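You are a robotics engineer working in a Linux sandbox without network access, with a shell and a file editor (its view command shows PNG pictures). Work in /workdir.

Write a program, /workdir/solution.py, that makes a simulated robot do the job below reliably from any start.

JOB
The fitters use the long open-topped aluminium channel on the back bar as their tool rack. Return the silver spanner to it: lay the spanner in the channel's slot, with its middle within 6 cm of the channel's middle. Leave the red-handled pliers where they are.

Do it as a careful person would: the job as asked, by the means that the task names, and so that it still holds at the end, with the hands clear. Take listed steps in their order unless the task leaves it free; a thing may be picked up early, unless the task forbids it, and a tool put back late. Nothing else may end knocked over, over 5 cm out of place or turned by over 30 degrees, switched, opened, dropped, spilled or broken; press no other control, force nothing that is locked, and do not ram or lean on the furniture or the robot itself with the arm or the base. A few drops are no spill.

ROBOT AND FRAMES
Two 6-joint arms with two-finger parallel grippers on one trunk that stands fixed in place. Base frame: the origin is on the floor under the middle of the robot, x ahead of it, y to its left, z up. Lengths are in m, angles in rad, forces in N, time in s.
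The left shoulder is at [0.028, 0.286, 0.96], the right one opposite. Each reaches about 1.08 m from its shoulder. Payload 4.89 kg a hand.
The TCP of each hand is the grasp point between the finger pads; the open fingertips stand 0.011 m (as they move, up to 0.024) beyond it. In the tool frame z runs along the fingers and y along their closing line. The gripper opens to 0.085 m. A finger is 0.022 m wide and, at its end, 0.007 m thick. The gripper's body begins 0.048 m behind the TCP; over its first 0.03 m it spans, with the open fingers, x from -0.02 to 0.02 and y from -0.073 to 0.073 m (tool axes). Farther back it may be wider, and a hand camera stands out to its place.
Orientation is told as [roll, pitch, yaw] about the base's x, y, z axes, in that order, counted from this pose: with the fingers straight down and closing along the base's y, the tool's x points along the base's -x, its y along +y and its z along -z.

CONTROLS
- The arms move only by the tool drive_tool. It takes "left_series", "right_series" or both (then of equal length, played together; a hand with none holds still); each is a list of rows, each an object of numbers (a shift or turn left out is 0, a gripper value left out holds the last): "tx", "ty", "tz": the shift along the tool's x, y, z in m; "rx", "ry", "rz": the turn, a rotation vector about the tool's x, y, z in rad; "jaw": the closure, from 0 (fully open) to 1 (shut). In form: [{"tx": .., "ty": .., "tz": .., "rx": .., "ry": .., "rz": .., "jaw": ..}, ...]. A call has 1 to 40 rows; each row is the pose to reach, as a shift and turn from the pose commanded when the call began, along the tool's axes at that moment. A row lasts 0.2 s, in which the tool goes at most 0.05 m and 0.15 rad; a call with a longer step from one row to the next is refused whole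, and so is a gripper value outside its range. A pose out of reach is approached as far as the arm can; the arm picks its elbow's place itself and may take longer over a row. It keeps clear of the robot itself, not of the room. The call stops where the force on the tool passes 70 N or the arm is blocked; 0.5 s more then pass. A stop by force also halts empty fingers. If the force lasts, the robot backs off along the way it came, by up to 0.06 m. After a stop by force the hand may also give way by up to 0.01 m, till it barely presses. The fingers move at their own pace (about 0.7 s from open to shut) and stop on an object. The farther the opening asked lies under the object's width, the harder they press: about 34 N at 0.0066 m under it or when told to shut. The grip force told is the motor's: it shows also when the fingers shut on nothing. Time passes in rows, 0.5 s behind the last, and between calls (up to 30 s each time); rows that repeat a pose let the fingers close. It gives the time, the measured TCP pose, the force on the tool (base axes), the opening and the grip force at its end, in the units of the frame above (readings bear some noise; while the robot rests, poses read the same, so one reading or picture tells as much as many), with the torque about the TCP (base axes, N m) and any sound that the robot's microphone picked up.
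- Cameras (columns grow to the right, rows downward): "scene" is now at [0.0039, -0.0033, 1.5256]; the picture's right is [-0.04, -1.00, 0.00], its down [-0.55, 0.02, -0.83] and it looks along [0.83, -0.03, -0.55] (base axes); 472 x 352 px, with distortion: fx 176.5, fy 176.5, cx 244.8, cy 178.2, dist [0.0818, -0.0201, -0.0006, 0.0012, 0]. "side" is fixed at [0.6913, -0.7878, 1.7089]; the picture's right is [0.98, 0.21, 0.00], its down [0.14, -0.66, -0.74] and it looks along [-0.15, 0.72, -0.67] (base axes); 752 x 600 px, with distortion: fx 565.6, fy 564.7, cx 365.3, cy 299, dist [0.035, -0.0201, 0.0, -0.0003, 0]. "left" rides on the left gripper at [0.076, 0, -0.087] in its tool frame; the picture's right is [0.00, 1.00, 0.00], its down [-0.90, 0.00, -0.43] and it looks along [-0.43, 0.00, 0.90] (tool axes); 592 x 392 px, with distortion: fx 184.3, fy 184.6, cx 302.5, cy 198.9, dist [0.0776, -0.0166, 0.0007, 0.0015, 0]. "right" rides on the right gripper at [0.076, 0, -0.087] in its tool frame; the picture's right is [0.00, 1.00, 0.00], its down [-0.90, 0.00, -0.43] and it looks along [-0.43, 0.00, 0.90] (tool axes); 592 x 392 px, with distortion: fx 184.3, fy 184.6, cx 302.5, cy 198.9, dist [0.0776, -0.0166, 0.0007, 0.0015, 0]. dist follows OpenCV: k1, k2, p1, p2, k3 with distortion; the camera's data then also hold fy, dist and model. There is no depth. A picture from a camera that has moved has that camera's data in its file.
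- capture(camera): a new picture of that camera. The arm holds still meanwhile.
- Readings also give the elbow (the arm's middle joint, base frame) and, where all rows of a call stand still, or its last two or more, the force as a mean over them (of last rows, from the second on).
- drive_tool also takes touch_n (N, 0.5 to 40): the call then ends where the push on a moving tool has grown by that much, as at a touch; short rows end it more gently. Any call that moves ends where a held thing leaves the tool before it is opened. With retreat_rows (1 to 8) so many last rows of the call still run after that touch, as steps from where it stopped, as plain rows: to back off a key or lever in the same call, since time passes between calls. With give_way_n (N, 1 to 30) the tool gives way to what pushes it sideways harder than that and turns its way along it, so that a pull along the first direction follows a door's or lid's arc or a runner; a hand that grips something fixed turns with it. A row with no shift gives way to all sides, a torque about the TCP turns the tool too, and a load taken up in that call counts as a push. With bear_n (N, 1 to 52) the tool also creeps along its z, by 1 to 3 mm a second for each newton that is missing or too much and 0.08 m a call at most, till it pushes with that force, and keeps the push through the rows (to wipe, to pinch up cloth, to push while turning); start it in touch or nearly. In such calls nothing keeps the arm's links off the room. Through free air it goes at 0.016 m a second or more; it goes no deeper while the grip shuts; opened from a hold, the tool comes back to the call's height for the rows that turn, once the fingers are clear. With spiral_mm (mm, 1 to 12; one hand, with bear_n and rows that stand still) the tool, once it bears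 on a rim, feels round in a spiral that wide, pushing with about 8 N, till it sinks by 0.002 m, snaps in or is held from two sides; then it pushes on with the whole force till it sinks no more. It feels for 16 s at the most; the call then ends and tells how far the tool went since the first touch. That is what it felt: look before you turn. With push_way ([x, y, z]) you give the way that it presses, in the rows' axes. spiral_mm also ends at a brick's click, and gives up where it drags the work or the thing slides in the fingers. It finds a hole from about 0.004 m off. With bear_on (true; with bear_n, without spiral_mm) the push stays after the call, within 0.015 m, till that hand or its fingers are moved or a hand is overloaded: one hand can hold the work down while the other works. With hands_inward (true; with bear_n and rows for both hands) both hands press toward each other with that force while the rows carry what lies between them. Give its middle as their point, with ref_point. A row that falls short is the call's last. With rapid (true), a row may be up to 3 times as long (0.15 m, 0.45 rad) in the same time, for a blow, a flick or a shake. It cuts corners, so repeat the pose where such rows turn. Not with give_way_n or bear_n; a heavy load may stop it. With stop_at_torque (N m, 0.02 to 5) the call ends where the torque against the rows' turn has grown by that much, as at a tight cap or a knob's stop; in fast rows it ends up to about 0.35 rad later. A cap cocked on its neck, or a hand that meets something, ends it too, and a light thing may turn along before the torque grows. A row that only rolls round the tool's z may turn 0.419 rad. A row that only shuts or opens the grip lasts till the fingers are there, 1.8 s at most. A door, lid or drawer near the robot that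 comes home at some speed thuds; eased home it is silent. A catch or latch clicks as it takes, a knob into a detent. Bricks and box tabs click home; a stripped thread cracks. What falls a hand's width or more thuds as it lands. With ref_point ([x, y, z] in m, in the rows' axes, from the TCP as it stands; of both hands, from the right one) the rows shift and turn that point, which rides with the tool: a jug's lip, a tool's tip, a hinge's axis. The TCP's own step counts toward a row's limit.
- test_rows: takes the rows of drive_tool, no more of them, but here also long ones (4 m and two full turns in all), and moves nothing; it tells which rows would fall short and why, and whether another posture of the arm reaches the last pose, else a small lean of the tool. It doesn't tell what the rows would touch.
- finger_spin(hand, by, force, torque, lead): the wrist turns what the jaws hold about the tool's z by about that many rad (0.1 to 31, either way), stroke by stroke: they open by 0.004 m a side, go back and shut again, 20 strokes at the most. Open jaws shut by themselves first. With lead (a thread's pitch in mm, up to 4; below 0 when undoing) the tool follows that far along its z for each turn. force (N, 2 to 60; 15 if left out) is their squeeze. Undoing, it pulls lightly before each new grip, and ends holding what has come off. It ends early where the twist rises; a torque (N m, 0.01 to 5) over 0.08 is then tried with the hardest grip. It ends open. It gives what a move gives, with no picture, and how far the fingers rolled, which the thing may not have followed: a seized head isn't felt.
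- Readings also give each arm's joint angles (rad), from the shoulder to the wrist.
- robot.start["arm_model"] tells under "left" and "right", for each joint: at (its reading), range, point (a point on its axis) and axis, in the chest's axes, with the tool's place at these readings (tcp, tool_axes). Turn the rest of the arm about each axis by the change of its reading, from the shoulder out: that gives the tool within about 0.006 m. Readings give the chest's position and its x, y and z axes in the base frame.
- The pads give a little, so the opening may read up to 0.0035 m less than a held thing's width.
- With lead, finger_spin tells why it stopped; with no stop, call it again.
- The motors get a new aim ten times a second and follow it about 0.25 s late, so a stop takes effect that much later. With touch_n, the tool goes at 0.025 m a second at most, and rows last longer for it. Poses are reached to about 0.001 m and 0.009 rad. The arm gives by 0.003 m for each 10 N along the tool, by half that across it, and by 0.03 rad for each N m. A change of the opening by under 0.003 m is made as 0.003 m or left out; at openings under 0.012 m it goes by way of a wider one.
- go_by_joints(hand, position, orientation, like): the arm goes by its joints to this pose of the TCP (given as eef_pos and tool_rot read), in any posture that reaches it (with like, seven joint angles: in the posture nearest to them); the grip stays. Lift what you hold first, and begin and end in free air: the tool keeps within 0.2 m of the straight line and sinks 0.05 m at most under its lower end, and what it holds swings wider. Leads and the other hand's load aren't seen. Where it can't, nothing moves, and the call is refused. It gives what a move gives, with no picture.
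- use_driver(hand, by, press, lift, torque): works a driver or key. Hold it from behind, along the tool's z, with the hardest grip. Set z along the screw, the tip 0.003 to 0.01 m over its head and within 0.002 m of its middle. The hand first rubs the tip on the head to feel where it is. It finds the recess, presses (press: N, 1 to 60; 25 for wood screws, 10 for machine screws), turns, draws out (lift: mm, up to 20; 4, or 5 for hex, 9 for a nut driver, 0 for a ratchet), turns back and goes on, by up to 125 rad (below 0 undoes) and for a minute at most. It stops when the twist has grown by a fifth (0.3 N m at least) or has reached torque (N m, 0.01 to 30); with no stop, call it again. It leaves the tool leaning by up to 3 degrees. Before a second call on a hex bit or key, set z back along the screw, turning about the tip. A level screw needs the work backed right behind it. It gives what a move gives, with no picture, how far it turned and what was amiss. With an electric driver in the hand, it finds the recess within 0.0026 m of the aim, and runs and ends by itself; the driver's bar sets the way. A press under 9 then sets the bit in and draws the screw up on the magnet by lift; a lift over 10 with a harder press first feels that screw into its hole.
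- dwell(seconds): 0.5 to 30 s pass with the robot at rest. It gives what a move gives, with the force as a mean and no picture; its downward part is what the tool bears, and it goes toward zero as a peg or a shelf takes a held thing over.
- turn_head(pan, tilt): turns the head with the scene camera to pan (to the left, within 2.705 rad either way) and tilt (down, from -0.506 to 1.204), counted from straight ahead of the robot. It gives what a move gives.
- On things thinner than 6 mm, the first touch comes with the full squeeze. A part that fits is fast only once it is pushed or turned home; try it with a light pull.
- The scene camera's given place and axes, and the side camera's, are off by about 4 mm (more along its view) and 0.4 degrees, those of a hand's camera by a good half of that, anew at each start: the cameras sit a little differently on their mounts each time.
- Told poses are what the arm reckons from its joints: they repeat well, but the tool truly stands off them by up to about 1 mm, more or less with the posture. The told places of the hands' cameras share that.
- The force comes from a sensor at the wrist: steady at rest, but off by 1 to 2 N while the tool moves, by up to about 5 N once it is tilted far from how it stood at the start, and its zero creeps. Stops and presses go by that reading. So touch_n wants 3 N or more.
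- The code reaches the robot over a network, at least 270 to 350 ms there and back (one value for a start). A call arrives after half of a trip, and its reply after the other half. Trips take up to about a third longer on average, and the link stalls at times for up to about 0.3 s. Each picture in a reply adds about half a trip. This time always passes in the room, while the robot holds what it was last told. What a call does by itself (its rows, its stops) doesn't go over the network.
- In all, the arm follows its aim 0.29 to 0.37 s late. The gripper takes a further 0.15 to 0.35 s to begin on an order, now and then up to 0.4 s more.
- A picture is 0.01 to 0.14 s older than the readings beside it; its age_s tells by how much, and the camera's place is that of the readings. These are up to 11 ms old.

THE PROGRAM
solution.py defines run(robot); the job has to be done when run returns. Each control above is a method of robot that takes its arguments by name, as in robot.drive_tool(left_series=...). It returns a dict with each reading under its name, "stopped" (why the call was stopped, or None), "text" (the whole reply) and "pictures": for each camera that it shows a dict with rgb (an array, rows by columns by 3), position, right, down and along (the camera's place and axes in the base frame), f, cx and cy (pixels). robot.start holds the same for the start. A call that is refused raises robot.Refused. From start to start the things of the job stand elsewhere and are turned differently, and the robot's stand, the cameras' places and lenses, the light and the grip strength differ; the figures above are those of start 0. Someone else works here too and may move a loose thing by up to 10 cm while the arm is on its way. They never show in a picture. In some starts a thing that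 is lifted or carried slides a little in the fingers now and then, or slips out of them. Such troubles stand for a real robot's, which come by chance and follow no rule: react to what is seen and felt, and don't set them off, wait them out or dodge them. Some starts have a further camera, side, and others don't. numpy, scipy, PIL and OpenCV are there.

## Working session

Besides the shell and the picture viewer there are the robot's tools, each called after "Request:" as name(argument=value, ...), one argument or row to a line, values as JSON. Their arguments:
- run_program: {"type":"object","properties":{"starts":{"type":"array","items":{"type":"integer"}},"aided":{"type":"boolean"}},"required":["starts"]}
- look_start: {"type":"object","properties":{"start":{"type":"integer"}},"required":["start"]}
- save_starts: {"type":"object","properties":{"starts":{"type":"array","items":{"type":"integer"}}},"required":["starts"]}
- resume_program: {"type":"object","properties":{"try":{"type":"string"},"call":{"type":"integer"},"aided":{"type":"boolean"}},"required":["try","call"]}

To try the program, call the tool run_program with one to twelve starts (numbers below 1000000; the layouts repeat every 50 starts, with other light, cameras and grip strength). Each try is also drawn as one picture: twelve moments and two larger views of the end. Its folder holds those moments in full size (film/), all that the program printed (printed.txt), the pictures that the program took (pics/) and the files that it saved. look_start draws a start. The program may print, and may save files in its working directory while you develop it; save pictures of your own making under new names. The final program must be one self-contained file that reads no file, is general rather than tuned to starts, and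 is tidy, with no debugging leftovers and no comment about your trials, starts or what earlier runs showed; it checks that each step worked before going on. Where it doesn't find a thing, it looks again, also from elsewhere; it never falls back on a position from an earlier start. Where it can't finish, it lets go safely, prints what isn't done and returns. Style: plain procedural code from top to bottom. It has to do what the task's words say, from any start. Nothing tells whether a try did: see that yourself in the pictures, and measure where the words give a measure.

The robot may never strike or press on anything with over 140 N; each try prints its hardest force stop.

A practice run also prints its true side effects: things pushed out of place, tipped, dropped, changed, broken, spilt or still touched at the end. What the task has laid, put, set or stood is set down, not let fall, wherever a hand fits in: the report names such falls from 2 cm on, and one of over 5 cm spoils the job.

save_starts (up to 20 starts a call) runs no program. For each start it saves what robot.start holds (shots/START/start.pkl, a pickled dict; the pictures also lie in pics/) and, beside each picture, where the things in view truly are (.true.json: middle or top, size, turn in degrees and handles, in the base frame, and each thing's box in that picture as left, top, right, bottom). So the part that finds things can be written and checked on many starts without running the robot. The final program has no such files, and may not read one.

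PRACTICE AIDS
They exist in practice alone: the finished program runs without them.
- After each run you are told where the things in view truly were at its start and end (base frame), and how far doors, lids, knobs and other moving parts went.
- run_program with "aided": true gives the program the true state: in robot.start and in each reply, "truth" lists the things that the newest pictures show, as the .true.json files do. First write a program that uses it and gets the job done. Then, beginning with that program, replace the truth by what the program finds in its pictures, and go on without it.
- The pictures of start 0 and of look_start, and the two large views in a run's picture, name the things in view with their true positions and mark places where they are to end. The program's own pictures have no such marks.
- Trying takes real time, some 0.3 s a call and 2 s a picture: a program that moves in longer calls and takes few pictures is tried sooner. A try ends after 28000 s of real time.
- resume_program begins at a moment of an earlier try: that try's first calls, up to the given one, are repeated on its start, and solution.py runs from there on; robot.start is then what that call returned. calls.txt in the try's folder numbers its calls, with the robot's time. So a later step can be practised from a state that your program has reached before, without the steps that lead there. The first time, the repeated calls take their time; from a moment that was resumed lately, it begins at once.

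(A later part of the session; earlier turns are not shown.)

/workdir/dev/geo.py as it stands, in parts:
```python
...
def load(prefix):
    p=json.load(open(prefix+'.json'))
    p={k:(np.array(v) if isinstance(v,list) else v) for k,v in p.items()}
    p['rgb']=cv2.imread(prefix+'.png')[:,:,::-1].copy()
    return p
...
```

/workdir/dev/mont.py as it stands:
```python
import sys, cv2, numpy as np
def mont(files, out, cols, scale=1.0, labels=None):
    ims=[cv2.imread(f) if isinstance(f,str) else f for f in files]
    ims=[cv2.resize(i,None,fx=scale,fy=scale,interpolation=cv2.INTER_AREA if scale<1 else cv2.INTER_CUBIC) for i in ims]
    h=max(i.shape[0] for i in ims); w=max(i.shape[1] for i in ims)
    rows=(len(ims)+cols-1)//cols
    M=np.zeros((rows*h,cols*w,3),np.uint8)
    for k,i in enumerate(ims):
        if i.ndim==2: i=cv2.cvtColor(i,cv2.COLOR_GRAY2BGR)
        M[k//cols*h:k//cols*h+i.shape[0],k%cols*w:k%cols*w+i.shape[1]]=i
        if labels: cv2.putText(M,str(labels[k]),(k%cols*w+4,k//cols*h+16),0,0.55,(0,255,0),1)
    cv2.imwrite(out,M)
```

Request:
run_program(
  starts=[1,2,4,5,6,7,8,10,13,15],
  aided=true,
)

```text
start 1: the program ran to its end; ended at 38 s after 26 calls; force stops 0; side effects: none; picture: runs/004_start1/film.png
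truly, at the start (base frame, m): spanner middle [0.54, -0.059, 1.034], turned -68.0 degrees; aluminium channel middle [0.675, -0.16, 1.042], turned 8.0 degrees; pliers middle [0.518, -0.349, 1.038], turned 90.0 degrees
truly, at the end (base frame, m): spanner middle [0.675, -0.161, 1.037], turned -81.0 degrees; aluminium channel middle [0.675, -0.16, 1.042], turned 8.0 degrees; pliers middle [0.518, -0.349, 1.038], turned 90.0 degrees; drawing sheet middle [0.85, -0.5, 1.03], its own corners [[0.93, -0.653, 1.03], [0.968, -0.375, 1.031], [0.77, -0.347, 1.031], [0.732, -0.625, 1.03]], 100% lying open; face mask middle [0.692, 0.363, 1.031], its own corners [[0.611, 0.302, 1.031], [0.783, 0.326, 1.031], [0.774, 0.42, 1.031], [0.602, 0.395, 1.032]], 100% lying open
.2] open 0.0853  t 7.6 st 0.599
move right [ 0.54  -0.059  1.14 ] 1.955 [ 0. -0.  0.] -> [0.5396, -0.0583, 1.1404] [-0.004, -0.005, 1.958] F [-0.1, -0.1, 0.4] open 0.0853  t 11.9 st 0.642
  cap hover [0.54, -0.059, 1.034] -68.0 1 [0.675, -0.16, 1.042]
move right [ 0.54  -0.059  1.08 ] 1.955 [ 0. -0.  0.] -> [0.5395, -0.0591, 1.0804] [0.007, 0.004, 1.956] F [0.2, 0.1, 0.5] open 0.0289  t 14.4 st 0.607
  cap low [0.54, -0.059, 1.034] -68.0 1 [0.675, -0.16, 1.042]
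move right [ 0.54   -0.059   1.0655] 1.955 [ 0. -0.  0.] -> [0.541, -0.059, 1.0655] [-0.005, 0.0, 1.957] F [0.0, -0.1, 0.6] open 0.0289  t 16.2 st 0.596
move right [ 0.54   -0.059   1.0435] 1.955 [ 0. -0.  0.] -> [0.5406, -0.059, 1.0536] [-0.005, 0.0, 1.957] F [0.1, 0.4, 1.4] open 0.0289 stopped in row 5 (right hand): the force on the tool changed by as muc t 18.1 st 0.589
  cap down [0.54, -0.059, 1.034] -68.0 1 [0.675, -0.16, 1.042]
move right [ 0.5406 -0.059   1.0543] 1.955 [ 0. -0.  0.] -> [0.5402, -0.0589, 1.0548] [0.002, -0.005, 1.948] F [0.5, 0.0, 0.2] open 0.0289  t 19.8 st 0.591
jaw [0.5401, -0.0589, 1.0546] 0.0136 23.9 [0.2, 0.1, 0.2] None
move right [ 0.5401 -0.0589  1.0906] 1.955 [ 0. -0.  0.] -> [0.54, -0.059, 1.0904] [0.005, 0.002, 1.956] F [0.2, 0.0, -1.3] open 0.0136  t 23.1 st 0.613
  cap lift [0.541, -0.059, 1.07] -67.0 0 [0.675, -0.16, 1.042]
move right [ 0.5859 -0.1725  1.0906] 1.71 [ 0. -0.  0.] -> [0.5856, -0.1726, 1.0911] [-0.003, -0.004, 1.712] F [0.1, 0.5, -0.9] open 0.0136  t 25.5 st 0.595
  cap beside [0.587, -0.173, 1.07] -81.0 1 [0.675, -0.16, 1.042]
move right [ 0.675  -0.16    1.0906] 1.71 [ 0. -0. -0.] -> [0.675, -0.1593, 1.0901] [0.002, 0.007, 1.705] F [0.0, -0.2, -0.4] open 0.0136  t 28.0 st 0.669
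  cap over [0.676, -0.16, 1.07] -82.0 0 [0.675, -0.16, 1.042]
move right [ 0.675  -0.16    1.0606] 1.71 [ 0. -0. -0.] -> [0.6755, -0.16, 1.0721] [-0.004, 0.004, 1.714] F [0.6, -0.1, 1.7] open 0.0136 stopped in row 9 (right hand): the force on the tool changed by as muc t 31.1 st 0.657
  cap in [0.677, -0.16, 1.051] -81.0 5 [0.675, -0.16, 1.042]
jaw [0.6753, -0.1599, 1.0723] 0.0184 0.0 [0.6, 0.1, 0.3] None
move right [ 0.6753 -0.1599  1.1023] 1.71 [ 0. -0.  0.] -> [0.6752, -0.1605, 1.1019] [-0.004, 0.005, 1.705] F [0.0, 0.0, -0.2] open 0.0184  t 35.2 st 0.673
move right [ 0.6753 -0.1599  1.1423] 1.71 [ 0. -0.  0.] -> [0.6754, -0.1593, 1.1427] [0.004, 0.0, 1.715] F [0.4, 0.0, -0.1] open 0.0853  t 37.1 st 0.700
  cap after [0.675, -0.161, 1.037] -81.0 1 [0.675, -0.16, 1.042]

start 2: the program ran to its end; ended at 37 s after 26 calls; force stops 0; side effects: none; picture: runs/004_start2/film.png
truly, at the start (base frame, m): spanner middle [0.531, -0.058, 1.034], turned -92.0 degrees; aluminium channel middle [0.675, -0.06, 1.042], turned 8.0 degrees; pliers middle [0.518, -0.249, 1.038], turned 90.0 degrees; drawing sheet middle [0.85, -0.4, 1.03], its own corners [[0.93, -0.553, 1.03], [0.968, -0.275, 1.031], [0.77, -0.247, 1.031], [0.732, -0.525, 1.03]], 100% lying open
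truly, at the end (base frame, m): spanner middle [0.676, -0.06, 1.037], turned -81.0 degrees; aluminium channel middle [0.675, -0.06, 1.042], turned 8.0 degrees; pliers middle [0.518, -0.249, 1.038], turned 90.0 degrees; face mask middle [0.692, 0.463, 1.031], its own corners [[0.611, 0.402, 1.031], [0.783, 0.426, 1.031], [0.774, 0.52, 1.031], [0.602, 0.495, 1.032]], 100% lying open; drawing sheet middle [0.85, -0.4, 1.03], its own corners [[0.93, -0.553, 1.03], [0.968, -0.275, 1.031], [0.77, -0.247, 1.031], [0.732, -0.525, 1.03]], 100% lying open
t 7.3 st 0.598
move right [ 0.531 -0.058  1.14 ] 1.536 [ 0. -0.  0.] -> [0.5318, -0.0589, 1.1398] [-0.005, 0.004, 1.536] F [-0.3, 0.4, 0.6] open 0.0853  t 11.0 st 0.638
  cap hover [0.531, -0.058, 1.034] -92.0 1 [0.675, -0.06, 1.042]
move right [ 0.531 -0.058  1.08 ] 1.536 [ 0. -0.  0.] -> [0.5301, -0.0579, 1.0793] [0.002, -0.004, 1.534] F [-0.6, 0.4, 0.2] open 0.0292  t 13.5 st 0.599
  cap low [0.531, -0.058, 1.034] -92.0 1 [0.675, -0.06, 1.042]
move right [ 0.531  -0.058   1.0655] 1.536 [ 0. -0.  0.] -> [0.5313, -0.0578, 1.066] [0.002, 0.005, 1.534] F [-0.4, 0.2, 0.5] open 0.0292  t 15.2 st 0.593
move right [ 0.531  -0.058   1.0435] 1.536 [ 0. -0.  0.] -> [0.5314, -0.0578, 1.0545] [0.002, -0.003, 1.534] F [-0.3, 0.4, 1.1] open 0.0292 stopped in row 5 (right hand): the force on the tool changed by as muc t 17.1 st 0.586
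  cap down [0.531, -0.058, 1.034] -92.0 1 [0.675, -0.06, 1.042]
move right [ 0.5314 -0.0578  1.0552] 1.536 [ 0. -0.  0.] -> [0.5311, -0.0579, 1.0554] [0.002, -0.003, 1.534] F [-0.6, 0.2, 0.4] open 0.0292  t 18.8 st 0.586
jaw [0.5312, -0.0579, 1.0553] 0.0136 26.7 [-0.1, 0.3, 0.5] None
move right [ 0.5312 -0.0579  1.0913] 1.536 [ 0. -0.  0.] -> [0.531, -0.0581, 1.0913] [-0.007, -0.003, 1.534] F [-0.7, 0.2, -1.2] open 0.0136  t 22.5 st 0.605
  cap lift [0.532, -0.058, 1.07] -91.0 1 [0.675, -0.06, 1.042]
move right [ 0.5859 -0.0725  1.0913] 1.71 [ 0. -0.  0.] -> [0.586, -0.0725, 1.091] [0.004, -0.004, 1.711] F [-0.3, 0.5, -0.9] open 0.0136  t 24.4 st 0.637
  cap beside [0.586, -0.072, 1.069] -81.0 1 [0.675, -0.06, 1.042]
move right [ 0.675  -0.06    1.0913] 1.71 [ 0. -0. -0.] -> [0.6751, -0.0601, 1.0916] [-0.002, 0.0, 1.709] F [-0.7, 0.4, -0.7] open 0.0136  t 26.9 st 0.706
  cap over [0.675, -0.06, 1.069] -81.0 1 [0.675, -0.06, 1.042]
move right [ 0.675  -0.06    1.0613] 1.71 [ 0. -0. -0.] -> [0.6753, -0.0602, 1.0737] [-0.002, 0.0, 1.709] F [-0.3, 0.3, 1.3] open 0.0136 stopped in row 9 (right hand): the force on the tool changed by as muc t 30.1 st 0.697
  cap in [0.676, -0.06, 1.052] -81.0 1 [0.675, -0.06, 1.042]
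jaw [0.6752, -0.0602, 1.0739] 0.0187 0.4 [-0.2, 0.4, 1.3] None
move right [ 0.6752 -0.0602  1.1039] 1.71 [ 0. -0.  0.] -> [0.6747, -0.0603, 1.1037] [-0.003, 0.0, 1.709] F [-0.2, 0.2, -0.3] open 0.0187  t 34.2 st 0.712
move right [ 0.6752 -0.0602  1.1439] 1.71 [ 0. -0.  0.] -> [0.6757, -0.0603, 1.144] [0.005, 0.005, 1.709] F [-0.4, 0.2, -0.1] open 0.0847  t 36.2 st 0.738
  cap after [0.676, -0.06, 1.037] -81.0 1 [0.675, -0.06, 1.042]

start 4: the program ran to its end; ended at 55 s after 40 calls; force stops 0; side effects: none; picture: runs/004_start4/film.png
truly, at the start (base frame, m): spanner middle [0.52, 0.311, 1.034], turned -86.0 degrees; aluminium channel middle [0.675, -0.06, 1.042], turned 8.0 degrees; face mask middle [0.692, 0.463, 1.031], its own corners [[0.611, 0.402, 1.031], [0.783, 0.426, 1.031], [0.774, 0.52, 1.031], [0.602, 0.495, 1.032]], 100% lying open; pliers middle [0.518, -0.249, 1.038], turned 90.0 degrees
truly, at the end (base frame, m): spanner middle [0.676, -0.062, 1.037], turned -81.0 degrees; aluminium channel middle [0.675, -0.06, 1.042], turned 8.0 degrees; pliers middle [0.518, -0.249, 1.038], turned 90.0 degrees; drawing sheet middle [0.85, -0.4, 1.03], its own corners [[0.93, -0.553, 1.03], [0.968, -0.275, 1.031], [0.77, -0.247, 1.031], [0.732, -0.525, 1.03]], 100% lying open; site plug middle [0.745, -0.726, 1.061], turned 10.0 degrees
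p lost [0.534, 0.234, 1.034] -78.0 1 [0.675, -0.06, 1.042]
move left [0.534 0.234 1.14 ] 1.78 [-0. -0.  0.] -> [0.534, 0.2342, 1.1401] [-0.002, 0.003, 1.78] F [-0.5, -0.9, 0.1] open 0.0853  t 28.6 st 0.575
  cap hover [0.534, 0.234, 1.034] -78.0 1 [0.675, -0.06, 1.042]
move left [0.534 0.234 1.08 ] 1.78 [-0. -0.  0.] -> [0.5333, 0.2339, 1.0803] [0.0, -0.002, 1.778] F [-1.4, -0.5, -0.1] open 0.0293  t 31.1 st 0.533
  cap low [0.534, 0.234, 1.034] -78.0 1 [0.675, -0.06, 1.042]
move left [0.534  0.234  1.0655] 1.78 [-0. -0.  0.] -> [0.5345, 0.2339, 1.0651] [0.0, -0.002, 1.778] F [-0.3, -0.6, 0.9] open 0.0293  t 32.7 st 0.524
move left [0.534  0.234  1.0435] 1.78 [-0. -0.  0.] -> [0.5348, 0.2339, 1.0536] [0.0, -0.002, 1.778] F [-0.2, -0.1, 0.5] open 0.0293 stopped in row 5 (left hand): the force on the tool changed by as much t 34.6 st 0.516
  cap down [0.534, 0.234, 1.034] -78.0 1 [0.675, -0.06, 1.042]
move left [0.5348 0.2339 1.0543] 1.78 [-0. -0.  0.] -> [0.5348, 0.2338, 1.0537] [0.0, -0.002, 1.787] F [-0.6, 0.0, -0.9] open 0.0293  t 36.3 st 0.516
jaw [0.5349, 0.2339, 1.0545] 0.0136 30.1 [-1.1, -0.2, -0.4] None
move left [0.5349 0.2339 1.0905] 1.78 [-0. -0.  0.] -> [0.5339, 0.234, 1.0907] [0.0, -0.002, 1.778] F [0.2, -0.5, -1.0] open 0.0136  t 39.8 st 0.541
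  cap lift [0.535, 0.234, 1.069] -77.0 1 [0.675, -0.06, 1.042]
move left [ 0.5859 -0.0725  1.0905] 1.71 [-0. -0.  0.] -> [0.5867, -0.0719, 1.0913] [-0.005, 0.005, 1.714] F [-0.4, -0.5, -0.9] open 0.0128  t 43.6 st 0.712
  cap beside [0.588, -0.074, 1.067] -81.0 1 [0.675, -0.06, 1.042]
move left [ 0.675  -0.06    1.0905] 1.71 [ 0. -0. -0.] -> [0.6752, -0.0599, 1.0901] [0.002, 0.004, 1.707] F [-0.7, -0.2, 0.3] open 0.0128  t 46.1 st 0.765
  cap over [0.676, -0.062, 1.066] -81.0 1 [0.675, -0.06, 1.042]
move left [ 0.675  -0.06    1.0605] 1.71 [ 0. -0. -0.] -> [0.6752, -0.06, 1.0724] [0.0, -0.005, 1.716] F [-1.4, 0.1, 1.4] open 0.0128 stopped in row 9 (left hand): the force on the tool changed by as much t 49.2 st 0.758
  cap in [0.676, -0.062, 1.048] -81.0 1 [0.675, -0.06, 1.042]
jaw [0.6752, -0.06, 1.0727] 0.0183 0.1 [-0.6, -0.1, 1.0] None
move left [ 0.6752 -0.06    1.1027] 1.71 [-0. -0.  0.] -> [0.6754, -0.06, 1.1016] [0.0, 0.005, 1.707] F [-0.8, -0.3, -0.1] open 0.0183  t 52.8 st 0.770
move left [ 0.6752 -0.06    1.1427] 1.71 [-0. -0.  0.] -> [0.6751, -0.0603, 1.143] [0.005, -0.003, 1.709] F [-0.7, -0.8, -0.7] open 0.0853  t 54.7 st 0.794
  cap after [0.676, -0.062, 1.037] -81.0 1 [0.675, -0.06, 1.042]

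start 5: the program ran to its end; ended at 36 s after 26 calls; force stops 0; side effects: none; picture: runs/004_start5/film.png
truly, at the start (base frame, m): spanner middle [0.496, 0.273, 1.034], turned -173.0 degrees; aluminium channel middle [0.675, -0.06, 1.042], turned 8.0 degrees; pliers middle [0.518, -0.249, 1.038], turned 90.0 degrees
truly, at the end (base frame, m): spanner middle [0.674, -0.061, 1.037], turned 99.0 degrees; aluminium channel middle [0.675, -0.06, 1.042], turned 8.0 degrees; pliers middle [0.518, -0.249, 1.038], turned 90.0 degrees; drawing sheet middle [0.85, -0.4, 1.03], its own corners [[0.93, -0.553, 1.03], [0.968, -0.275, 1.031], [0.77, -0.247, 1.031], [0.732, -0.525, 1.03]], 100% lying open; site plug middle [0.745, -0.726, 1.061], turned 10.0 degrees
, 0.0] F [0.2, -0.1, -0.7] open 0.0851  t 7.7 st 0.600
move left [0.496 0.273 1.14 ] 0.122 [-0. -0.  0.] -> [0.4959, 0.2729, 1.1398] [0.0, 0.002, 0.124] F [0.0, -0.3, 0.9] open 0.0851  t 9.5 st 0.542
  cap hover [0.496, 0.273, 1.034] -173.0 1 [0.675, -0.06, 1.042]
move left [0.496 0.273 1.08 ] 0.122 [-0. -0.  0.] -> [0.496, 0.2728, 1.0801] [0.0, -0.004, 0.122] F [0.3, -0.4, 0.9] open 0.029  t 12.2 st 0.496
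  cap low [0.496, 0.273, 1.034] -173.0 1 [0.675, -0.06, 1.042]
move left [0.496  0.273  1.0655] 0.122 [-0. -0.  0.] -> [0.4961, 0.2728, 1.0664] [0.002, 0.005, 0.122] F [-0.4, 0.5, 0.8] open 0.029  t 13.8 st 0.488
move left [0.496  0.273  1.0435] 0.122 [-0. -0.  0.] -> [0.4957, 0.2726, 1.0534] [0.0, 0.002, 0.122] F [-0.3, -0.8, 1.7] open 0.029 stopped in row 6 (left hand): the force on the tool changed by as much t 15.7 st 0.478
  cap down [0.496, 0.273, 1.034] -173.0 1 [0.675, -0.06, 1.042]
move left [0.4957 0.2726 1.0541] 0.122 [-0. -0.  0.] -> [0.4957, 0.2725, 1.0542] [0.002, 0.002, 0.122] F [0.1, -0.5, 0.9] open 0.029  t 17.3 st 0.479
jaw [0.4956, 0.2725, 1.0544] 0.0136 36.8 [0.2, -0.3, 1.0] None
move left [0.4956 0.2725 1.0904] 0.122 [-0. -0.  0.] -> [0.4961, 0.2727, 1.09] [0.002, 0.004, 0.122] F [-0.3, 0.2, -0.5] open 0.0136  t 20.6 st 0.505
  cap lift [0.496, 0.272, 1.069] -172.0 0 [0.675, -0.06, 1.042]
move left [ 0.5859 -0.0725  1.0904] -1.431 [-0. -0.  0.] -> [0.5857, -0.0727, 1.0911] [0.0, -0.005, -1.43] F [-0.4, -0.1, -0.2] open 0.0136  t 24.5 st 0.712
  cap beside [0.584, -0.073, 1.071] 99.0 1 [0.675, -0.06, 1.042]
move left [ 0.675  -0.06    1.0904] -1.431 [ 0. -0. -0.] -> [0.6748, -0.0591, 1.0903] [0.0, 0.004, -1.429] F [0.0, -0.3, 0.2] open 0.0136  t 26.9 st 0.765
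  cap over [0.674, -0.06, 1.07] 99.0 0 [0.675, -0.06, 1.042]
move left [ 0.675  -0.06    1.0604] -1.431 [ 0. -0. -0.] -> [0.6749, -0.0602, 1.0717] [0.0, 0.004, -1.429] F [-0.3, 0.3, 2.0] open 0.0136 stopped in row 9 (left hand): the force on the tool changed by as much t 29.9 st 0.757
  cap in [0.674, -0.061, 1.051] 99.0 0 [0.675, -0.06, 1.042]
jaw [0.6749, -0.0602, 1.0719] 0.0185 0.0 [-0.1, 0.6, 1.6] None
move left [ 0.6749 -0.0602  1.1019] -1.431 [-0. -0.  0.] -> [0.6749, -0.0604, 1.1013] [-0.002, -0.005, -1.429] F [0.4, 0.0, 0.0] open 0.0189  t 33.5 st 0.770
move left [ 0.6749 -0.0602  1.1419] -1.431 [-0. -0.  0.] -> [0.6752, -0.0604, 1.1422] [0.007, -0.002, -1.429] F [0.1, -0.1, 0.7] open 0.0851  t 35.6 st 0.790
  cap after [0.674, -0.061, 1.037] 99.0 1 [0.675, -0.06, 1.042]

start 6: the program ran to its end; ended at 38 s after 26 calls; force stops 0; side effects: none; picture: runs/004_start6/film.png
truly, at the start (base frame, m): spanner middle [0.583, 0.139, 1.034], turned 110.0 degrees; aluminium channel middle [0.825, -0.16, 1.042], turned 8.0 degrees; pliers middle [0.668, -0.349, 1.038], turned 90.0 degrees
truly, at the end (base frame, m): spanner middle [0.824, -0.16, 1.037], turned 99.0 degrees; aluminium channel middle [0.825, -0.16, 1.042], turned 8.0 degrees; pliers middle [0.668, -0.349, 1.038], turned 90.0 degrees; drawing sheet middle [1.0, -0.5, 1.03], its own corners [[1.08, -0.653, 1.03], [1.118, -0.375, 1.031], [0.92, -0.347, 1.031], [0.882, -0.625, 1.03]], 100% lying open
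ove right [0.583 0.139 1.14 ] -1.222 [ 0. -0.  0.] -> [0.5834, 0.1389, 1.1394] [0.005, -0.005, -1.222] F [0.2, -0.5, -0.4] open 0.0852  t 10.3 st 0.777
  cap hover [0.583, 0.139, 1.034] 110.0 1 [0.825, -0.16, 1.042]
move right [0.583 0.139 1.08 ] -1.222 [ 0. -0.  0.] -> [0.5832, 0.1388, 1.0812] [-0.005, 0.002, -1.221] F [-0.3, -0.9, 0.6] open 0.0292  t 12.2 st 0.749
  cap low [0.583, 0.139, 1.034] 110.0 1 [0.825, -0.16, 1.042]
move right [0.583  0.139  1.0655] -1.222 [ 0. -0.  0.] -> [0.5829, 0.1392, 1.0651] [0.005, 0.004, -1.222] F [-0.2, -0.2, 0.0] open 0.0292  t 14.1 st 0.739
move right [0.583  0.139  1.0435] -1.222 [ 0. -0.  0.] -> [0.5831, 0.1392, 1.0536] [-0.002, -0.004, -1.222] F [-0.7, 0.0, 0.9] open 0.0292 stopped in row 6 (right hand): the force on the tool changed by as muc t 16.1 st 0.736
  cap down [0.583, 0.139, 1.034] 110.0 1 [0.825, -0.16, 1.042]
move right [0.5831 0.1392 1.0543] -1.222 [ 0. -0.  0.] -> [0.5828, 0.1391, 1.0546] [0.0, -0.004, -1.222] F [-0.5, -1.0, 0.1] open 0.0292  t 17.9 st 0.736
jaw [0.5828, 0.139, 1.0544] 0.0136 42.7 [-0.4, -0.6, 0.7] None
move right [0.5828 0.139  1.0904] -1.222 [ 0. -0.  0.] -> [0.5831, 0.139, 1.0902] [-0.007, 0.002, -1.221] F [-0.2, -0.1, -0.8] open 0.0136  t 21.6 st 0.754
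  cap lift [0.582, 0.139, 1.069] 110.0 1 [0.825, -0.16, 1.042]
move right [ 0.7359 -0.1725  1.0904] -1.431 [ 0. -0.  0.] -> [0.7352, -0.1728, 1.0916] [0.002, -0.005, -1.435] F [-0.9, -0.8, -0.8] open 0.0136  t 25.6 st 0.712
  cap beside [0.735, -0.173, 1.071] 98.0 1 [0.825, -0.16, 1.042]
move right [ 0.825  -0.16    1.0904] -1.431 [ 0. -0. -0.] -> [0.8249, -0.1598, 1.0907] [-0.004, 0.003, -1.428] F [-0.9, -0.2, -1.3] open 0.0136  t 28.2 st 0.791
  cap over [0.824, -0.16, 1.069] 99.0 1 [0.825, -0.16, 1.042]
move right [ 0.825  -0.16    1.0604] -1.431 [ 0. -0. -0.] -> [0.8249, -0.16, 1.0722] [0.003, -0.002, -1.427] F [0.9, -0.6, 1.1] open 0.0136 stopped in row 9 (right hand): the force on the tool changed by as muc t 31.4 st 0.781
  cap in [0.824, -0.16, 1.052] 99.0 1 [0.825, -0.16, 1.042]
jaw [0.8249, -0.1599, 1.0724] 0.0184 0.1 [0.3, -0.8, 1.5] None
move right [ 0.8249 -0.1599  1.1024] -1.431 [ 0. -0.  0.] -> [0.8248, -0.1599, 1.102] [0.003, -0.001, -1.436] F [0.3, 0.0, -0.5] open 0.0184  t 35.7 st 0.795
move right [ 0.8249 -0.1599  1.1424] -1.431 [ 0.013 -0.038  0.   ] -> [0.8252, -0.1603, 1.1426] [0.038, 0.012, -1.435] F [-0.4, -0.7, -0.4] open 0.0852  t 37.2 st 0.806
  cap after [0.824, -0.16, 1.037] 99.0 1 [0.825, -0.16, 1.042]

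start 7: the program ran to its end; ended at 37 s after 26 calls; force stops 0; side effects: none; picture: runs/004_start7/film.png
truly, at the start (base frame, m): spanner middle [0.675, 0.162, 1.034], turned 82.0 degrees; aluminium channel middle [0.875, -0.21, 1.042], turned 8.0 degrees
truly, at the end (base frame, m): spanner middle [0.875, -0.21, 1.037], turned 99.0 degrees; aluminium channel middle [0.875, -0.21, 1.042], turned 8.0 degrees; pliers middle [0.718, -0.399, 1.038], turned 90.0 degrees; drawing sheet middle [1.05, -0.55, 1.03], its own corners [[1.13, -0.703, 1.03], [1.169, -0.425, 1.031], [0.97, -0.397, 1.031], [0.932, -0.675, 1.03]], 100% lying open
 [0.6765, 0.1619, 1.1389] [0.1, 0.124, -1.709] F [-0.6, 0.1, -0.6] open 0.0851  t 11.3 st 0.807
  cap hover [0.675, 0.162, 1.034] 82.0 1 [0.875, -0.21, 1.042]
move right [0.675 0.162 1.08 ] -1.71 [ 0.034 -0.036  0.   ] -> [0.674, 0.1622, 1.0807] [0.03, 0.036, -1.707] F [-0.1, -0.1, -0.8] open 0.0283  t 13.6 st 0.808
  cap low [0.675, 0.162, 1.034] 82.0 1 [0.875, -0.21, 1.042]
move right [0.6747 0.1617 1.0655] -1.71 [ 0.014 -0.015  0.   ] -> [0.6752, 0.1619, 1.0656] [0.014, 0.021, -1.707] F [-0.5, 0.3, 0.7] open 0.0283  t 15.1 st 0.807
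move right [0.6747 0.1617 1.0435] -1.71 [ 0.014 -0.015  0.   ] -> [0.6746, 0.1612, 1.0544] [0.011, 0.019, -1.716] F [-0.7, 0.3, 1.4] open 0.0287 stopped in row 5 (right hand): the force on the tool changed by as muc t 17.0 st 0.803
  cap down [0.675, 0.162, 1.034] 82.0 1 [0.875, -0.21, 1.042]
move right [0.6746 0.1612 1.0551] -1.71 [ 0.014 -0.015  0.   ] -> [0.6745, 0.1614, 1.0543] [0.014, 0.011, -1.707] F [-1.0, 0.0, -0.1] open 0.0283  t 18.5 st 0.804
jaw [0.6746, 0.1618, 1.0555] 0.0136 34.0 [-0.5, 0.3, 0.0] None
move right [0.6746 0.1618 1.0915] -1.71 [ 0.048 -0.051  0.   ] -> [0.675, 0.1616, 1.0911] [0.042, 0.056, -1.707] F [0.1, 0.5, -1.0] open 0.0136  t 21.8 st 0.806
  cap lift [0.675, 0.163, 1.069] 83.0 3 [0.875, -0.21, 1.042]
move right [ 0.7859 -0.2225  1.0915] -1.431 [ 0. -0.  0.] -> [0.7844, -0.2232, 1.0913] [0.003, -0.005, -1.433] F [-0.8, 0.3, -1.0] open 0.0136  t 25.9 st 0.739
  cap beside [0.784, -0.223, 1.07] 99.0 2 [0.875, -0.21, 1.042]
move right [ 0.8738 -0.2102  1.0915] -1.431 [ 0.007 -0.05  -0.   ] -> [0.8745, -0.2101, 1.0904] [0.044, 0.002, -1.433] F [-0.5, -0.1, -0.6] open 0.0136  t 28.4 st 0.808
  cap over [0.874, -0.21, 1.069] 98.0 2 [0.875, -0.21, 1.042]
move right [ 0.8738 -0.2102  1.0615] -1.431 [ 0.007 -0.05  -0.   ] -> [0.8734, -0.2104, 1.0733] [0.049, 0.0, -1.433] F [-0.7, -0.4, 0.6] open 0.0136 stopped in row 9 (right hand): the force on the tool changed by as muc t 31.4 st 0.798
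  cap in [0.874, -0.21, 1.052] 99.0 2 [0.875, -0.21, 1.042]
jaw [0.8743, -0.2101, 1.0734] 0.0189 0.1 [-0.8, -0.1, 0.4] None
move right [ 0.8743 -0.2101  1.1034] -1.431 [ 0.017 -0.068  0.   ] -> [0.8743, -0.2097, 1.1028] [0.068, 0.009, -1.433] F [-0.7, -0.2, -0.3] open 0.0189  t 34.7 st 0.807
move right [ 0.8743 -0.2101  1.1434] -1.431 [ 0.037 -0.145  0.   ] -> [0.8736, -0.2106, 1.1439] [0.154, 0.018, -1.426] F [-0.5, -0.8, -0.4] open 0.0847  t 36.6 st 0.804
  cap after [0.875, -0.21, 1.037] 99.0 1 [0.875, -0.21, 1.042]

start 8: the program ran to its end; ended at 61 s after 44 calls; force stops 0; side effects: none; picture: runs/004_start8/film.png
truly, at the start (base frame, m): spanner middle [0.578, 0.238, 1.034], turned 71.0 degrees; aluminium channel middle [0.725, -0.06, 1.042], turned 8.0 degrees; pliers middle [0.568, -0.249, 1.038], turned 90.0 degrees
truly, at the end (base frame, m): spanner middle [0.725, -0.06, 1.037], turned 99.0 degrees; aluminium channel middle [0.725, -0.06, 1.042], turned 8.0 degrees; pliers middle [0.568, -0.249, 1.038], turned 90.0 degrees; drawing sheet middle [0.9, -0.4, 1.03], its own corners [[0.98, -0.553, 1.03], [1.018, -0.275, 1.031], [0.82, -0.247, 1.031], [0.782, -0.525, 1.03]], 100% lying open
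0.304, 1.034] 78.0 1 [0.725, -0.06, 1.042]
move left [0.536 0.304 1.14 ] -1.78 [-0. -0.  0.] -> [0.5364, 0.3039, 1.1401] [-0.002, -0.002, -1.786] F [0.3, 0.1, 0.5] open 0.0852  t 33.4 st 0.563
  cap hover [0.536, 0.304, 1.034] 78.0 1 [0.725, -0.06, 1.042]
move left [0.536 0.304 1.08 ] -1.78 [-0. -0.  0.] -> [0.5363, 0.3043, 1.0798] [0.002, 0.0, -1.777] F [0.0, 0.1, 0.4] open 0.0296  t 35.9 st 0.518
  cap low [0.536, 0.304, 1.034] 78.0 1 [0.725, -0.06, 1.042]
move left [0.536  0.304  1.0655] -1.78 [-0. -0.  0.] -> [0.5363, 0.3045, 1.066] [0.002, 0.0, -1.777] F [0.1, -0.2, 0.2] open 0.0296  t 37.5 st 0.508
move left [0.536  0.304  1.0435] -1.78 [-0. -0.  0.] -> [0.5358, 0.3038, 1.0536] [0.0, 0.0, -1.777] F [-0.3, -0.1, 0.1] open 0.0296 stopped in row 6 (left hand): the force on the tool changed by as much t 39.5 st 0.500
  cap down [0.536, 0.304, 1.034] 78.0 1 [0.725, -0.06, 1.042]
move left [0.5358 0.3038 1.0543] -1.78 [-0. -0.  0.] -> [0.5357, 0.3038, 1.0536] [0.002, 0.0, -1.785] F [-0.1, 0.0, -0.2] open 0.0296  t 41.2 st 0.500
jaw [0.5357, 0.304, 1.0544] 0.0136 19.4 [-0.5, 0.4, 0.4] None
move left [0.5357 0.304  1.0904] -1.78 [-0. -0.  0.] -> [0.5354, 0.3037, 1.0903] [-0.007, 0.005, -1.777] F [0.0, 0.0, -0.7] open 0.0136  t 44.5 st 0.527
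  cap lift [0.534, 0.304, 1.069] 79.0 0 [0.725, -0.06, 1.042]
move left [ 0.6359 -0.0725  1.0904] -1.431 [-0. -0.  0.] -> [0.634, -0.0734, 1.0916] [0.0, 0.0, -1.435] F [-0.2, 0.2, -0.6] open 0.0136  t 48.6 st 0.745
  cap beside [0.633, -0.073, 1.071] 99.0 1 [0.725, -0.06, 1.042]
move left [ 0.725  -0.06    1.0904] -1.431 [ 0. -0. -0.] -> [0.7256, -0.0594, 1.0906] [0.0, -0.002, -1.435] F [-0.6, 0.2, -1.0] open 0.0136  t 51.1 st 0.801
  cap over [0.725, -0.059, 1.07] 99.0 1 [0.725, -0.06, 1.042]
move left [ 0.725  -0.06    1.0604] -1.431 [ 0. -0. -0.] -> [0.7257, -0.0596, 1.0719] [0.004, -0.002, -1.428] F [-0.5, 0.1, -0.1] open 0.0136 stopped in row 10 (left hand): the force on the tool changed by as muc t 54.3 st 0.792
  cap in [0.725, -0.06, 1.052] 99.0 1 [0.725, -0.06, 1.042]
jaw [0.7256, -0.0597, 1.0721] 0.0188 0.1 [-0.9, -0.3, 0.3] None
move left [ 0.7256 -0.0597  1.1021] -1.431 [-0. -0.  0.] -> [0.7253, -0.0598, 1.1015] [0.004, -0.002, -1.428] F [0.2, 0.2, 0.2] open 0.0188  t 58.0 st 0.805
move left [ 0.7256 -0.0597  1.1421] -1.431 [-0.047 -0.065  0.   ] -> [0.7256, -0.0597, 1.1424] [0.052, -0.052, -1.436] F [-0.3, -0.3, -0.6] open 0.0852  t 60.0 st 0.807
  cap after [0.725, -0.06, 1.037] 99.0 1 [0.725, -0.06, 1.042]

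start 10: the program ran to its end; ended at 38 s after 26 calls; force stops 0; side effects: none; picture: runs/004_start10/film.png
truly, at the start (base frame, m): spanner middle [0.532, -0.062, 1.034], turned -133.0 degrees; aluminium channel middle [0.725, -0.16, 1.042], turned 8.0 degrees; pliers middle [0.568, -0.349, 1.038], turned 90.0 degrees
truly, at the end (base frame, m): spanner middle [0.721, -0.159, 1.037], turned -79.0 degrees; aluminium channel middle [0.725, -0.16, 1.042], turned 8.0 degrees; pliers middle [0.568, -0.349, 1.038], turned 90.0 degrees; drawing sheet middle [0.899, -0.5, 1.03], its own corners [[0.979, -0.653, 1.03], [1.018, -0.375, 1.031], [0.82, -0.348, 1.031], [0.781, -0.625, 1.03]], 100% lying open
2] open 0.0852  t 7.9 st 0.598
move right [ 0.532 -0.062  1.14 ] 0.82 [ 0. -0.  0.] -> [0.5323, -0.0627, 1.1398] [-0.005, 0.0, 0.818] F [0.2, 0.3, 0.5] open 0.0852  t 10.6 st 0.636
  cap hover [0.532, -0.062, 1.034] -133.0 1 [0.725, -0.16, 1.042]
move right [ 0.532 -0.062  1.08 ] 0.82 [ 0. -0.  0.] -> [0.5317, -0.0621, 1.0798] [0.004, 0.007, 0.827] F [0.0, 0.7, 0.6] open 0.0293  t 13.2 st 0.600
  cap low [0.532, -0.062, 1.034] -133.0 1 [0.725, -0.16, 1.042]
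move right [ 0.532  -0.062   1.0655] 0.82 [ 0. -0.  0.] -> [0.5318, -0.0618, 1.0657] [0.0, -0.006, 0.818] F [-0.3, -0.5, 0.6] open 0.0293  t 15.0 st 0.589
move right [ 0.532  -0.062   1.0435] 0.82 [ 0. -0.  0.] -> [0.532, -0.0619, 1.0539] [0.0, -0.006, 0.818] F [0.1, 0.2, 2.2] open 0.0293 stopped in row 5 (right hand): the force on the tool changed by as muc t 16.9 st 0.582
  cap down [0.532, -0.062, 1.034] -133.0 1 [0.725, -0.16, 1.042]
move right [ 0.532  -0.0619  1.0546] 0.82 [ 0. -0.  0.] -> [0.532, -0.0618, 1.054] [-0.005, 0.002, 0.818] F [-0.1, 0.1, 0.9] open 0.0293  t 18.7 st 0.584
jaw [0.5318, -0.0619, 1.0551] 0.0137 36.8 [-0.2, 0.4, 0.6] None
move right [ 0.5318 -0.0619  1.0911] 0.82 [ 0. -0.  0.] -> [0.5316, -0.0619, 1.0909] [-0.005, 0.002, 0.819] F [0.6, 0.6, -0.4] open 0.0137  t 22.2 st 0.605
  cap lift [0.532, -0.062, 1.069] -133.0 1 [0.725, -0.16, 1.042]
move right [ 0.6359 -0.1725  1.0911] 1.71 [ 0. -0.  0.] -> [0.6363, -0.172, 1.0907] [0.0, -0.003, 1.717] F [-0.1, 0.5, 0.3] open 0.0137  t 25.2 st 0.634
  cap beside [0.637, -0.171, 1.069] -81.0 1 [0.725, -0.16, 1.042]
move right [ 0.725  -0.16    1.0911] 1.71 [ 0. -0. -0.] -> [0.7253, -0.1603, 1.0908] [-0.002, 0.0, 1.707] F [0.0, 0.6, -0.2] open 0.0137  t 27.9 st 0.707
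  cap over [0.726, -0.159, 1.069] -82.0 1 [0.725, -0.16, 1.042]
move right [ 0.725  -0.16    1.0611] 1.71 [ 0. -0. -0.] -> [0.7255, -0.1598, 1.0726] [-0.003, 0.002, 1.707] F [0.4, 0.4, 1.5] open 0.0137 stopped in row 9 (right hand): the force on the tool changed by as muc t 31.1 st 0.698
  cap in [0.726, -0.159, 1.051] -81.0 1 [0.725, -0.16, 1.042]
jaw [0.7244, -0.1596, 1.0731] 0.0187 0.1 [0.0, 0.3, 1.5] None
move right [ 0.7244 -0.1596  1.1031] 1.71 [ 0. -0.  0.] -> [0.7252, -0.16, 1.1026] [0.004, -0.002, 1.716] F [0.5, 0.3, 0.2] open 0.0187  t 35.3 st 0.715
move right [ 0.7244 -0.1596  1.1431] 1.71 [ 0. -0.  0.] -> [0.7237, -0.1597, 1.1432] [-0.002, 0.0, 1.709] F [0.3, 0.9, 0.5] open 0.0852  t 37.5 st 0.735
  cap after [0.721, -0.159, 1.037] -79.0 1 [0.725, -0.16, 1.042]

start 13: the program ran to its end; ended at 45 s after 31 calls; force stops 0; side effects: none; picture: runs/004_start13/film.png
truly, at the start (base frame, m): spanner middle [0.44, 0.044, 1.034], turned -96.0 degrees; aluminium channel middle [0.675, -0.11, 1.042], turned 8.0 degrees; pliers middle [0.518, -0.299, 1.038], turned 90.0 degrees
truly, at the end (base frame, m): spanner middle [0.676, -0.109, 1.037], turned -81.0 degrees; aluminium channel middle [0.675, -0.11, 1.042], turned 8.0 degrees; pliers middle [0.518, -0.299, 1.038], turned 90.0 degrees; drawing sheet middle [0.85, -0.45, 1.03], its own corners [[0.93, -0.603, 1.03], [0.968, -0.325, 1.031], [0.77, -0.297, 1.031], [0.732, -0.575, 1.03]], 100% lying open; face mask middle [0.692, 0.413, 1.031], its own corners [[0.611, 0.352, 1.031], [0.783, 0.376, 1.031], [0.774, 0.47, 1.031], [0.602, 0.445, 1.032]], 100% lying open
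en 0.0291  t 16.0 st 0.641
move right [ 0.482 -0.022  1.14 ] 1.501 [ 0. -0.  0.] -> [0.4826, -0.022, 1.1406] [0.004, 0.003, 1.501] F [-0.2, -0.1, 0.1] open 0.0851  t 18.1 st 0.629
  cap hover [0.482, -0.022, 1.034] -94.0 1 [0.675, -0.11, 1.042]
move right [ 0.482 -0.022  1.08 ] 1.501 [ 0. -0.  0.] -> [0.4817, -0.0219, 1.08] [0.0, -0.003, 1.501] F [-0.1, -0.1, 0.3] open 0.0291  t 20.8 st 0.588
  cap low [0.482, -0.022, 1.034] -94.0 1 [0.675, -0.11, 1.042]
move right [ 0.482  -0.022   1.0655] 1.501 [ 0. -0.  0.] -> [0.4814, -0.0218, 1.066] [0.002, -0.003, 1.501] F [0.1, -0.3, 0.4] open 0.0291  t 22.5 st 0.580
move right [ 0.482  -0.022   1.0435] 1.501 [ 0. -0.  0.] -> [0.4822, -0.0219, 1.0539] [0.0, 0.005, 1.501] F [-0.3, 0.0, 1.3] open 0.0291 stopped in row 5 (right hand): the force on the tool changed by as muc t 24.4 st 0.574
  cap down [0.482, -0.022, 1.034] -94.0 1 [0.675, -0.11, 1.042]
move right [ 0.4822 -0.0219  1.0546] 1.501 [ 0. -0.  0.] -> [0.4826, -0.0216, 1.0548] [0.0, -0.003, 1.501] F [0.0, -0.2, 0.4] open 0.0291  t 26.2 st 0.574
jaw [0.4827, -0.0217, 1.0549] 0.0134 21.6 [0.1, -0.3, 0.5] None
move right [ 0.4827 -0.0217  1.0909] 1.501 [ 0. -0.  0.] -> [0.4823, -0.022, 1.0906] [-0.002, 0.005, 1.501] F [0.0, 0.0, -0.8] open 0.0134  t 29.6 st 0.596
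  cap lift [0.483, -0.022, 1.069] -94.0 0 [0.675, -0.11, 1.042]
move right [ 0.5859 -0.1225  1.0909] 1.71 [ 0. -0.  0.] -> [0.5858, -0.1232, 1.0912] [-0.002, 0.0, 1.71] F [-0.1, -0.1, -0.2] open 0.0134  t 32.3 st 0.614
  cap beside [0.586, -0.123, 1.07] -81.0 0 [0.675, -0.11, 1.042]
move right [ 0.675  -0.11    1.0909] 1.71 [ 0. -0. -0.] -> [0.675, -0.11, 1.09] [-0.002, 0.0, 1.71] F [-0.5, -0.2, -0.3] open 0.0134  t 34.9 st 0.685
  cap over [0.676, -0.109, 1.069] -81.0 0 [0.675, -0.11, 1.042]
move right [ 0.675  -0.11    1.0609] 1.71 [ 0. -0. -0.] -> [0.6752, -0.1095, 1.0727] [-0.002, 0.0, 1.71] F [0.3, -0.1, 0.6] open 0.0134 stopped in row 9 (right hand): the force on the tool changed by as muc t 38.2 st 0.676
  cap in [0.676, -0.109, 1.051] -81.0 0 [0.675, -0.11, 1.042]
jaw [0.6751, -0.1096, 1.0729] 0.0189 0.1 [-0.1, -0.4, 0.6] None
move right [ 0.6751 -0.1096  1.1029] 1.71 [ 0. -0.  0.] -> [0.6749, -0.1097, 1.1029] [0.005, -0.002, 1.71] F [0.1, -0.2, -0.3] open 0.0189  t 42.4 st 0.693
move right [ 0.6751 -0.1096  1.1429] 1.71 [ 0. -0.  0.] -> [0.6751, -0.1094, 1.1428] [-0.003, 0.0, 1.71] F [0.2, -0.2, -0.4] open 0.0851  t 44.6 st 0.715
  cap after [0.676, -0.109, 1.037] -81.0 1 [0.675, -0.11, 1.042]

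start 15: the program ran to its end; ended at 45 s after 31 calls; force stops 0; side effects: none; picture: runs/004_start15/film.png
truly, at the start (base frame, m): spanner middle [0.497, 0.336, 1.034], turned 94.0 degrees; aluminium channel middle [0.725, -0.06, 1.042], turned 8.0 degrees; pliers middle [0.568, -0.249, 1.038], turned 90.0 degrees; face mask middle [0.742, 0.463, 1.031], its own corners [[0.661, 0.402, 1.031], [0.833, 0.426, 1.031], [0.824, 0.52, 1.031], [0.652, 0.495, 1.032]], 100% lying open
truly, at the end (base frame, m): spanner middle [0.725, -0.061, 1.037], turned 99.0 degrees; aluminium channel middle [0.725, -0.06, 1.042], turned 8.0 degrees; pliers middle [0.568, -0.249, 1.038], turned 90.0 degrees; drawing sheet middle [0.9, -0.4, 1.03], its own corners [[0.98, -0.553, 1.03], [1.018, -0.275, 1.031], [0.82, -0.247, 1.031], [0.782, -0.525, 1.03]], 100% lying open
 F [0.3, 0.1, -0.2] open 0.0293  t 15.5 st 0.531
move left [0.498 0.266 1.14 ] -1.501 [-0. -0.  0.] -> [0.4985, 0.2654, 1.1407] [0.004, -0.002, -1.496] F [-0.1, 0.5, 0.0] open 0.0851  t 17.5 st 0.545
  cap hover [0.498, 0.266, 1.034] 94.0 1 [0.725, -0.06, 1.042]
move left [0.498 0.266 1.08 ] -1.501 [-0. -0.  0.] -> [0.4978, 0.2663, 1.08] [-0.002, 0.0, -1.505] F [0.4, 0.0, 0.6] open 0.0293  t 19.9 st 0.500
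  cap low [0.498, 0.266, 1.034] 94.0 1 [0.725, -0.06, 1.042]
move left [0.498  0.266  1.0655] -1.501 [-0. -0.  0.] -> [0.498, 0.2661, 1.065] [-0.002, 0.0, -1.495] F [0.1, 0.2, 0.0] open 0.0293  t 21.6 st 0.489
move left [0.498  0.266  1.0435] -1.501 [-0. -0.  0.] -> [0.4981, 0.2662, 1.0537] [0.0, 0.0, -1.497] F [0.0, 0.0, 1.1] open 0.0293 stopped in row 5 (left hand): the force on the tool changed by as much t 23.5 st 0.481
  cap down [0.498, 0.266, 1.034] 94.0 1 [0.725, -0.06, 1.042]
move left [0.4981 0.2662 1.0544] -1.501 [-0. -0.  0.] -> [0.4982, 0.2662, 1.0537] [0.002, 0.0, -1.506] F [0.4, 0.0, 0.4] open 0.0293  t 25.2 st 0.481
jaw [0.498, 0.266, 1.0547] 0.0137 34.4 [0.2, -0.2, -0.3] None
move left [0.498  0.266  1.0907] -1.501 [-0. -0.  0.] -> [0.4976, 0.2664, 1.0906] [0.002, 0.0, -1.506] F [0.5, 0.2, -1.1] open 0.0137  t 28.5 st 0.507
  cap lift [0.497, 0.265, 1.07] 95.0 1 [0.725, -0.06, 1.042]
move left [ 0.6359 -0.0725  1.0907] -1.431 [-0. -0.  0.] -> [0.6385, -0.073, 1.091] [-0.005, -0.004, -1.428] F [0.1, 0.3, -0.8] open 0.0137  t 32.6 st 0.748
  cap beside [0.638, -0.073, 1.07] 99.0 1 [0.725, -0.06, 1.042]
move left [ 0.725  -0.06    1.0907] -1.431 [ 0. -0. -0.] -> [0.7247, -0.0591, 1.0914] [0.003, 0.003, -1.429] F [-0.4, 0.1, -0.9] open 0.0137  t 35.1 st 0.801
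  cap over [0.724, -0.06, 1.07] 99.0 0 [0.725, -0.06, 1.042]
move left [ 0.725  -0.06    1.0607] -1.431 [ 0. -0. -0.] -> [0.7251, -0.0602, 1.0725] [0.003, 0.003, -1.429] F [-0.1, 0.5, 0.8] open 0.0137 stopped in row 9 (left hand): the force on the tool changed by as much t 38.2 st 0.793
  cap in [0.725, -0.061, 1.051] 99.0 0 [0.725, -0.06, 1.042]
jaw [0.7249, -0.0601, 1.0726] 0.0163 0.1 [0.0, 0.1, 0.0] None
move left [ 0.7249 -0.0601  1.1026] -1.431 [-0. -0.  0.] -> [0.7259, -0.0594, 1.1029] [0.003, 0.003, -1.429] F [-0.3, 0.2, -0.2] open 0.0192  t 42.2 st 0.807
move left [ 0.7249 -0.0601  1.1426] -1.431 [-0.047 -0.065  0.   ] -> [0.7245, -0.06, 1.1421] [0.058, -0.06, -1.436] F [0.0, -0.3, -0.1] open 0.0851  t 44.0 st 0.804
  cap after [0.725, -0.061, 1.037] 99.0 1 [0.725, -0.06, 1.042]
```

```bash
cd /workdir; for s in 4 8; do echo == $s; grep -E "cap|left the" runs/004_start$s/printed.txt | sed -E 's/ F \[[^]]*\]//' | cut -c1-210 | head -14; done; python3 - <<'E'
import sys; sys.path.insert(0,'dev')
from mont import mont
import pickle
ims=[];lab=[]
for s in (2,6,7):
    for e in pickle.load(open(f'runs/004_start{s}/log.pkl','rb')):
        if e['tag']=='survey': ims.append(e['pic']['rgb'][:,:,::-1].copy()); lab.append(f"{s} {e['hand']}")
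mont([ims[i] for i in (1,3,5,0,2,4)],'view/a.png',3,1.0,[lab[i] for i in (1,3,5,0,2,4)])
E
```

```text
== 4
  cap survey [0.52, 0.311, 1.034] -86.0 1 [0.675, -0.06, 1.042]
  cap survey [0.52, 0.311, 1.034] -86.0 1 [0.675, -0.06, 1.042]
  cap hover [0.52, 0.311, 1.034] -86.0 1 [0.675, -0.06, 1.042]
  cap low [0.52, 0.311, 1.034] -86.0 1 [0.675, -0.06, 1.042]
  cap down [0.52, 0.311, 1.034] -86.0 1 [0.675, -0.06, 1.042]
  cap lift [0.521, 0.311, 1.069] -86.0 1 [0.675, -0.06, 1.042]
move left [ 0.5859 -0.0725  1.0904] 1.71 [-0. -0.  0.] -> [0.5438, 0.1698, 1.091] [0.0, -0.002, 1.66] open 0.0 stopped in row 5 (left hand): the held thing left the tool; the comman t 24.8 st 0.568
  cap lost [0.534, 0.234, 1.034] -78.0 1 [0.675, -0.06, 1.042]
  cap hover [0.534, 0.234, 1.034] -78.0 1 [0.675, -0.06, 1.042]
  cap low [0.534, 0.234, 1.034] -78.0 1 [0.675, -0.06, 1.042]
  cap down [0.534, 0.234, 1.034] -78.0 1 [0.675, -0.06, 1.042]
  cap lift [0.535, 0.234, 1.069] -77.0 1 [0.675, -0.06, 1.042]
  cap beside [0.588, -0.074, 1.067] -81.0 1 [0.675, -0.06, 1.042]
  cap over [0.676, -0.062, 1.066] -81.0 1 [0.675, -0.06, 1.042]
== 8
  cap survey [0.578, 0.238, 1.034] 71.0 1 [0.725, -0.06, 1.042]
  cap survey [0.578, 0.238, 1.034] 71.0 1 [0.725, -0.06, 1.042]
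  cap hover [0.578, 0.238, 1.034] 71.0 1 [0.725, -0.06, 1.042]
  cap low [0.538, 0.302, 1.034] 71.0 1 [0.725, -0.06, 1.042]
  cap hover [0.538, 0.302, 1.034] 71.0 1 [0.725, -0.06, 1.042]
  cap low [0.538, 0.302, 1.034] 71.0 1 [0.725, -0.06, 1.042]
  cap down [0.538, 0.302, 1.034] 71.0 1 [0.725, -0.06, 1.042]
move left [0.5378 0.3026 1.0903] -1.902 [-0. -0.  0.] -> [0.5378, 0.3025, 1.0904] [0.009, 0.002, -1.901] open 0.0 stopped in row 4 (left hand): the held thing left the tool; the comman t 29.2 st 0.525
  cap lift [0.536, 0.304, 1.034] 78.0 1 [0.725, -0.06, 1.042]
  cap lost [0.536, 0.304, 1.034] 78.0 1 [0.725, -0.06, 1.042]
  cap hover [0.536, 0.304, 1.034] 78.0 1 [0.725, -0.06, 1.042]
  cap low [0.536, 0.304, 1.034] 78.0 1 [0.725, -0.06, 1.042]
  cap down [0.536, 0.304, 1.034] 78.0 1 [0.725, -0.06, 1.042]
  cap lift [0.534, 0.304, 1.069] 79.0 0 [0.725, -0.06, 1.042]
```

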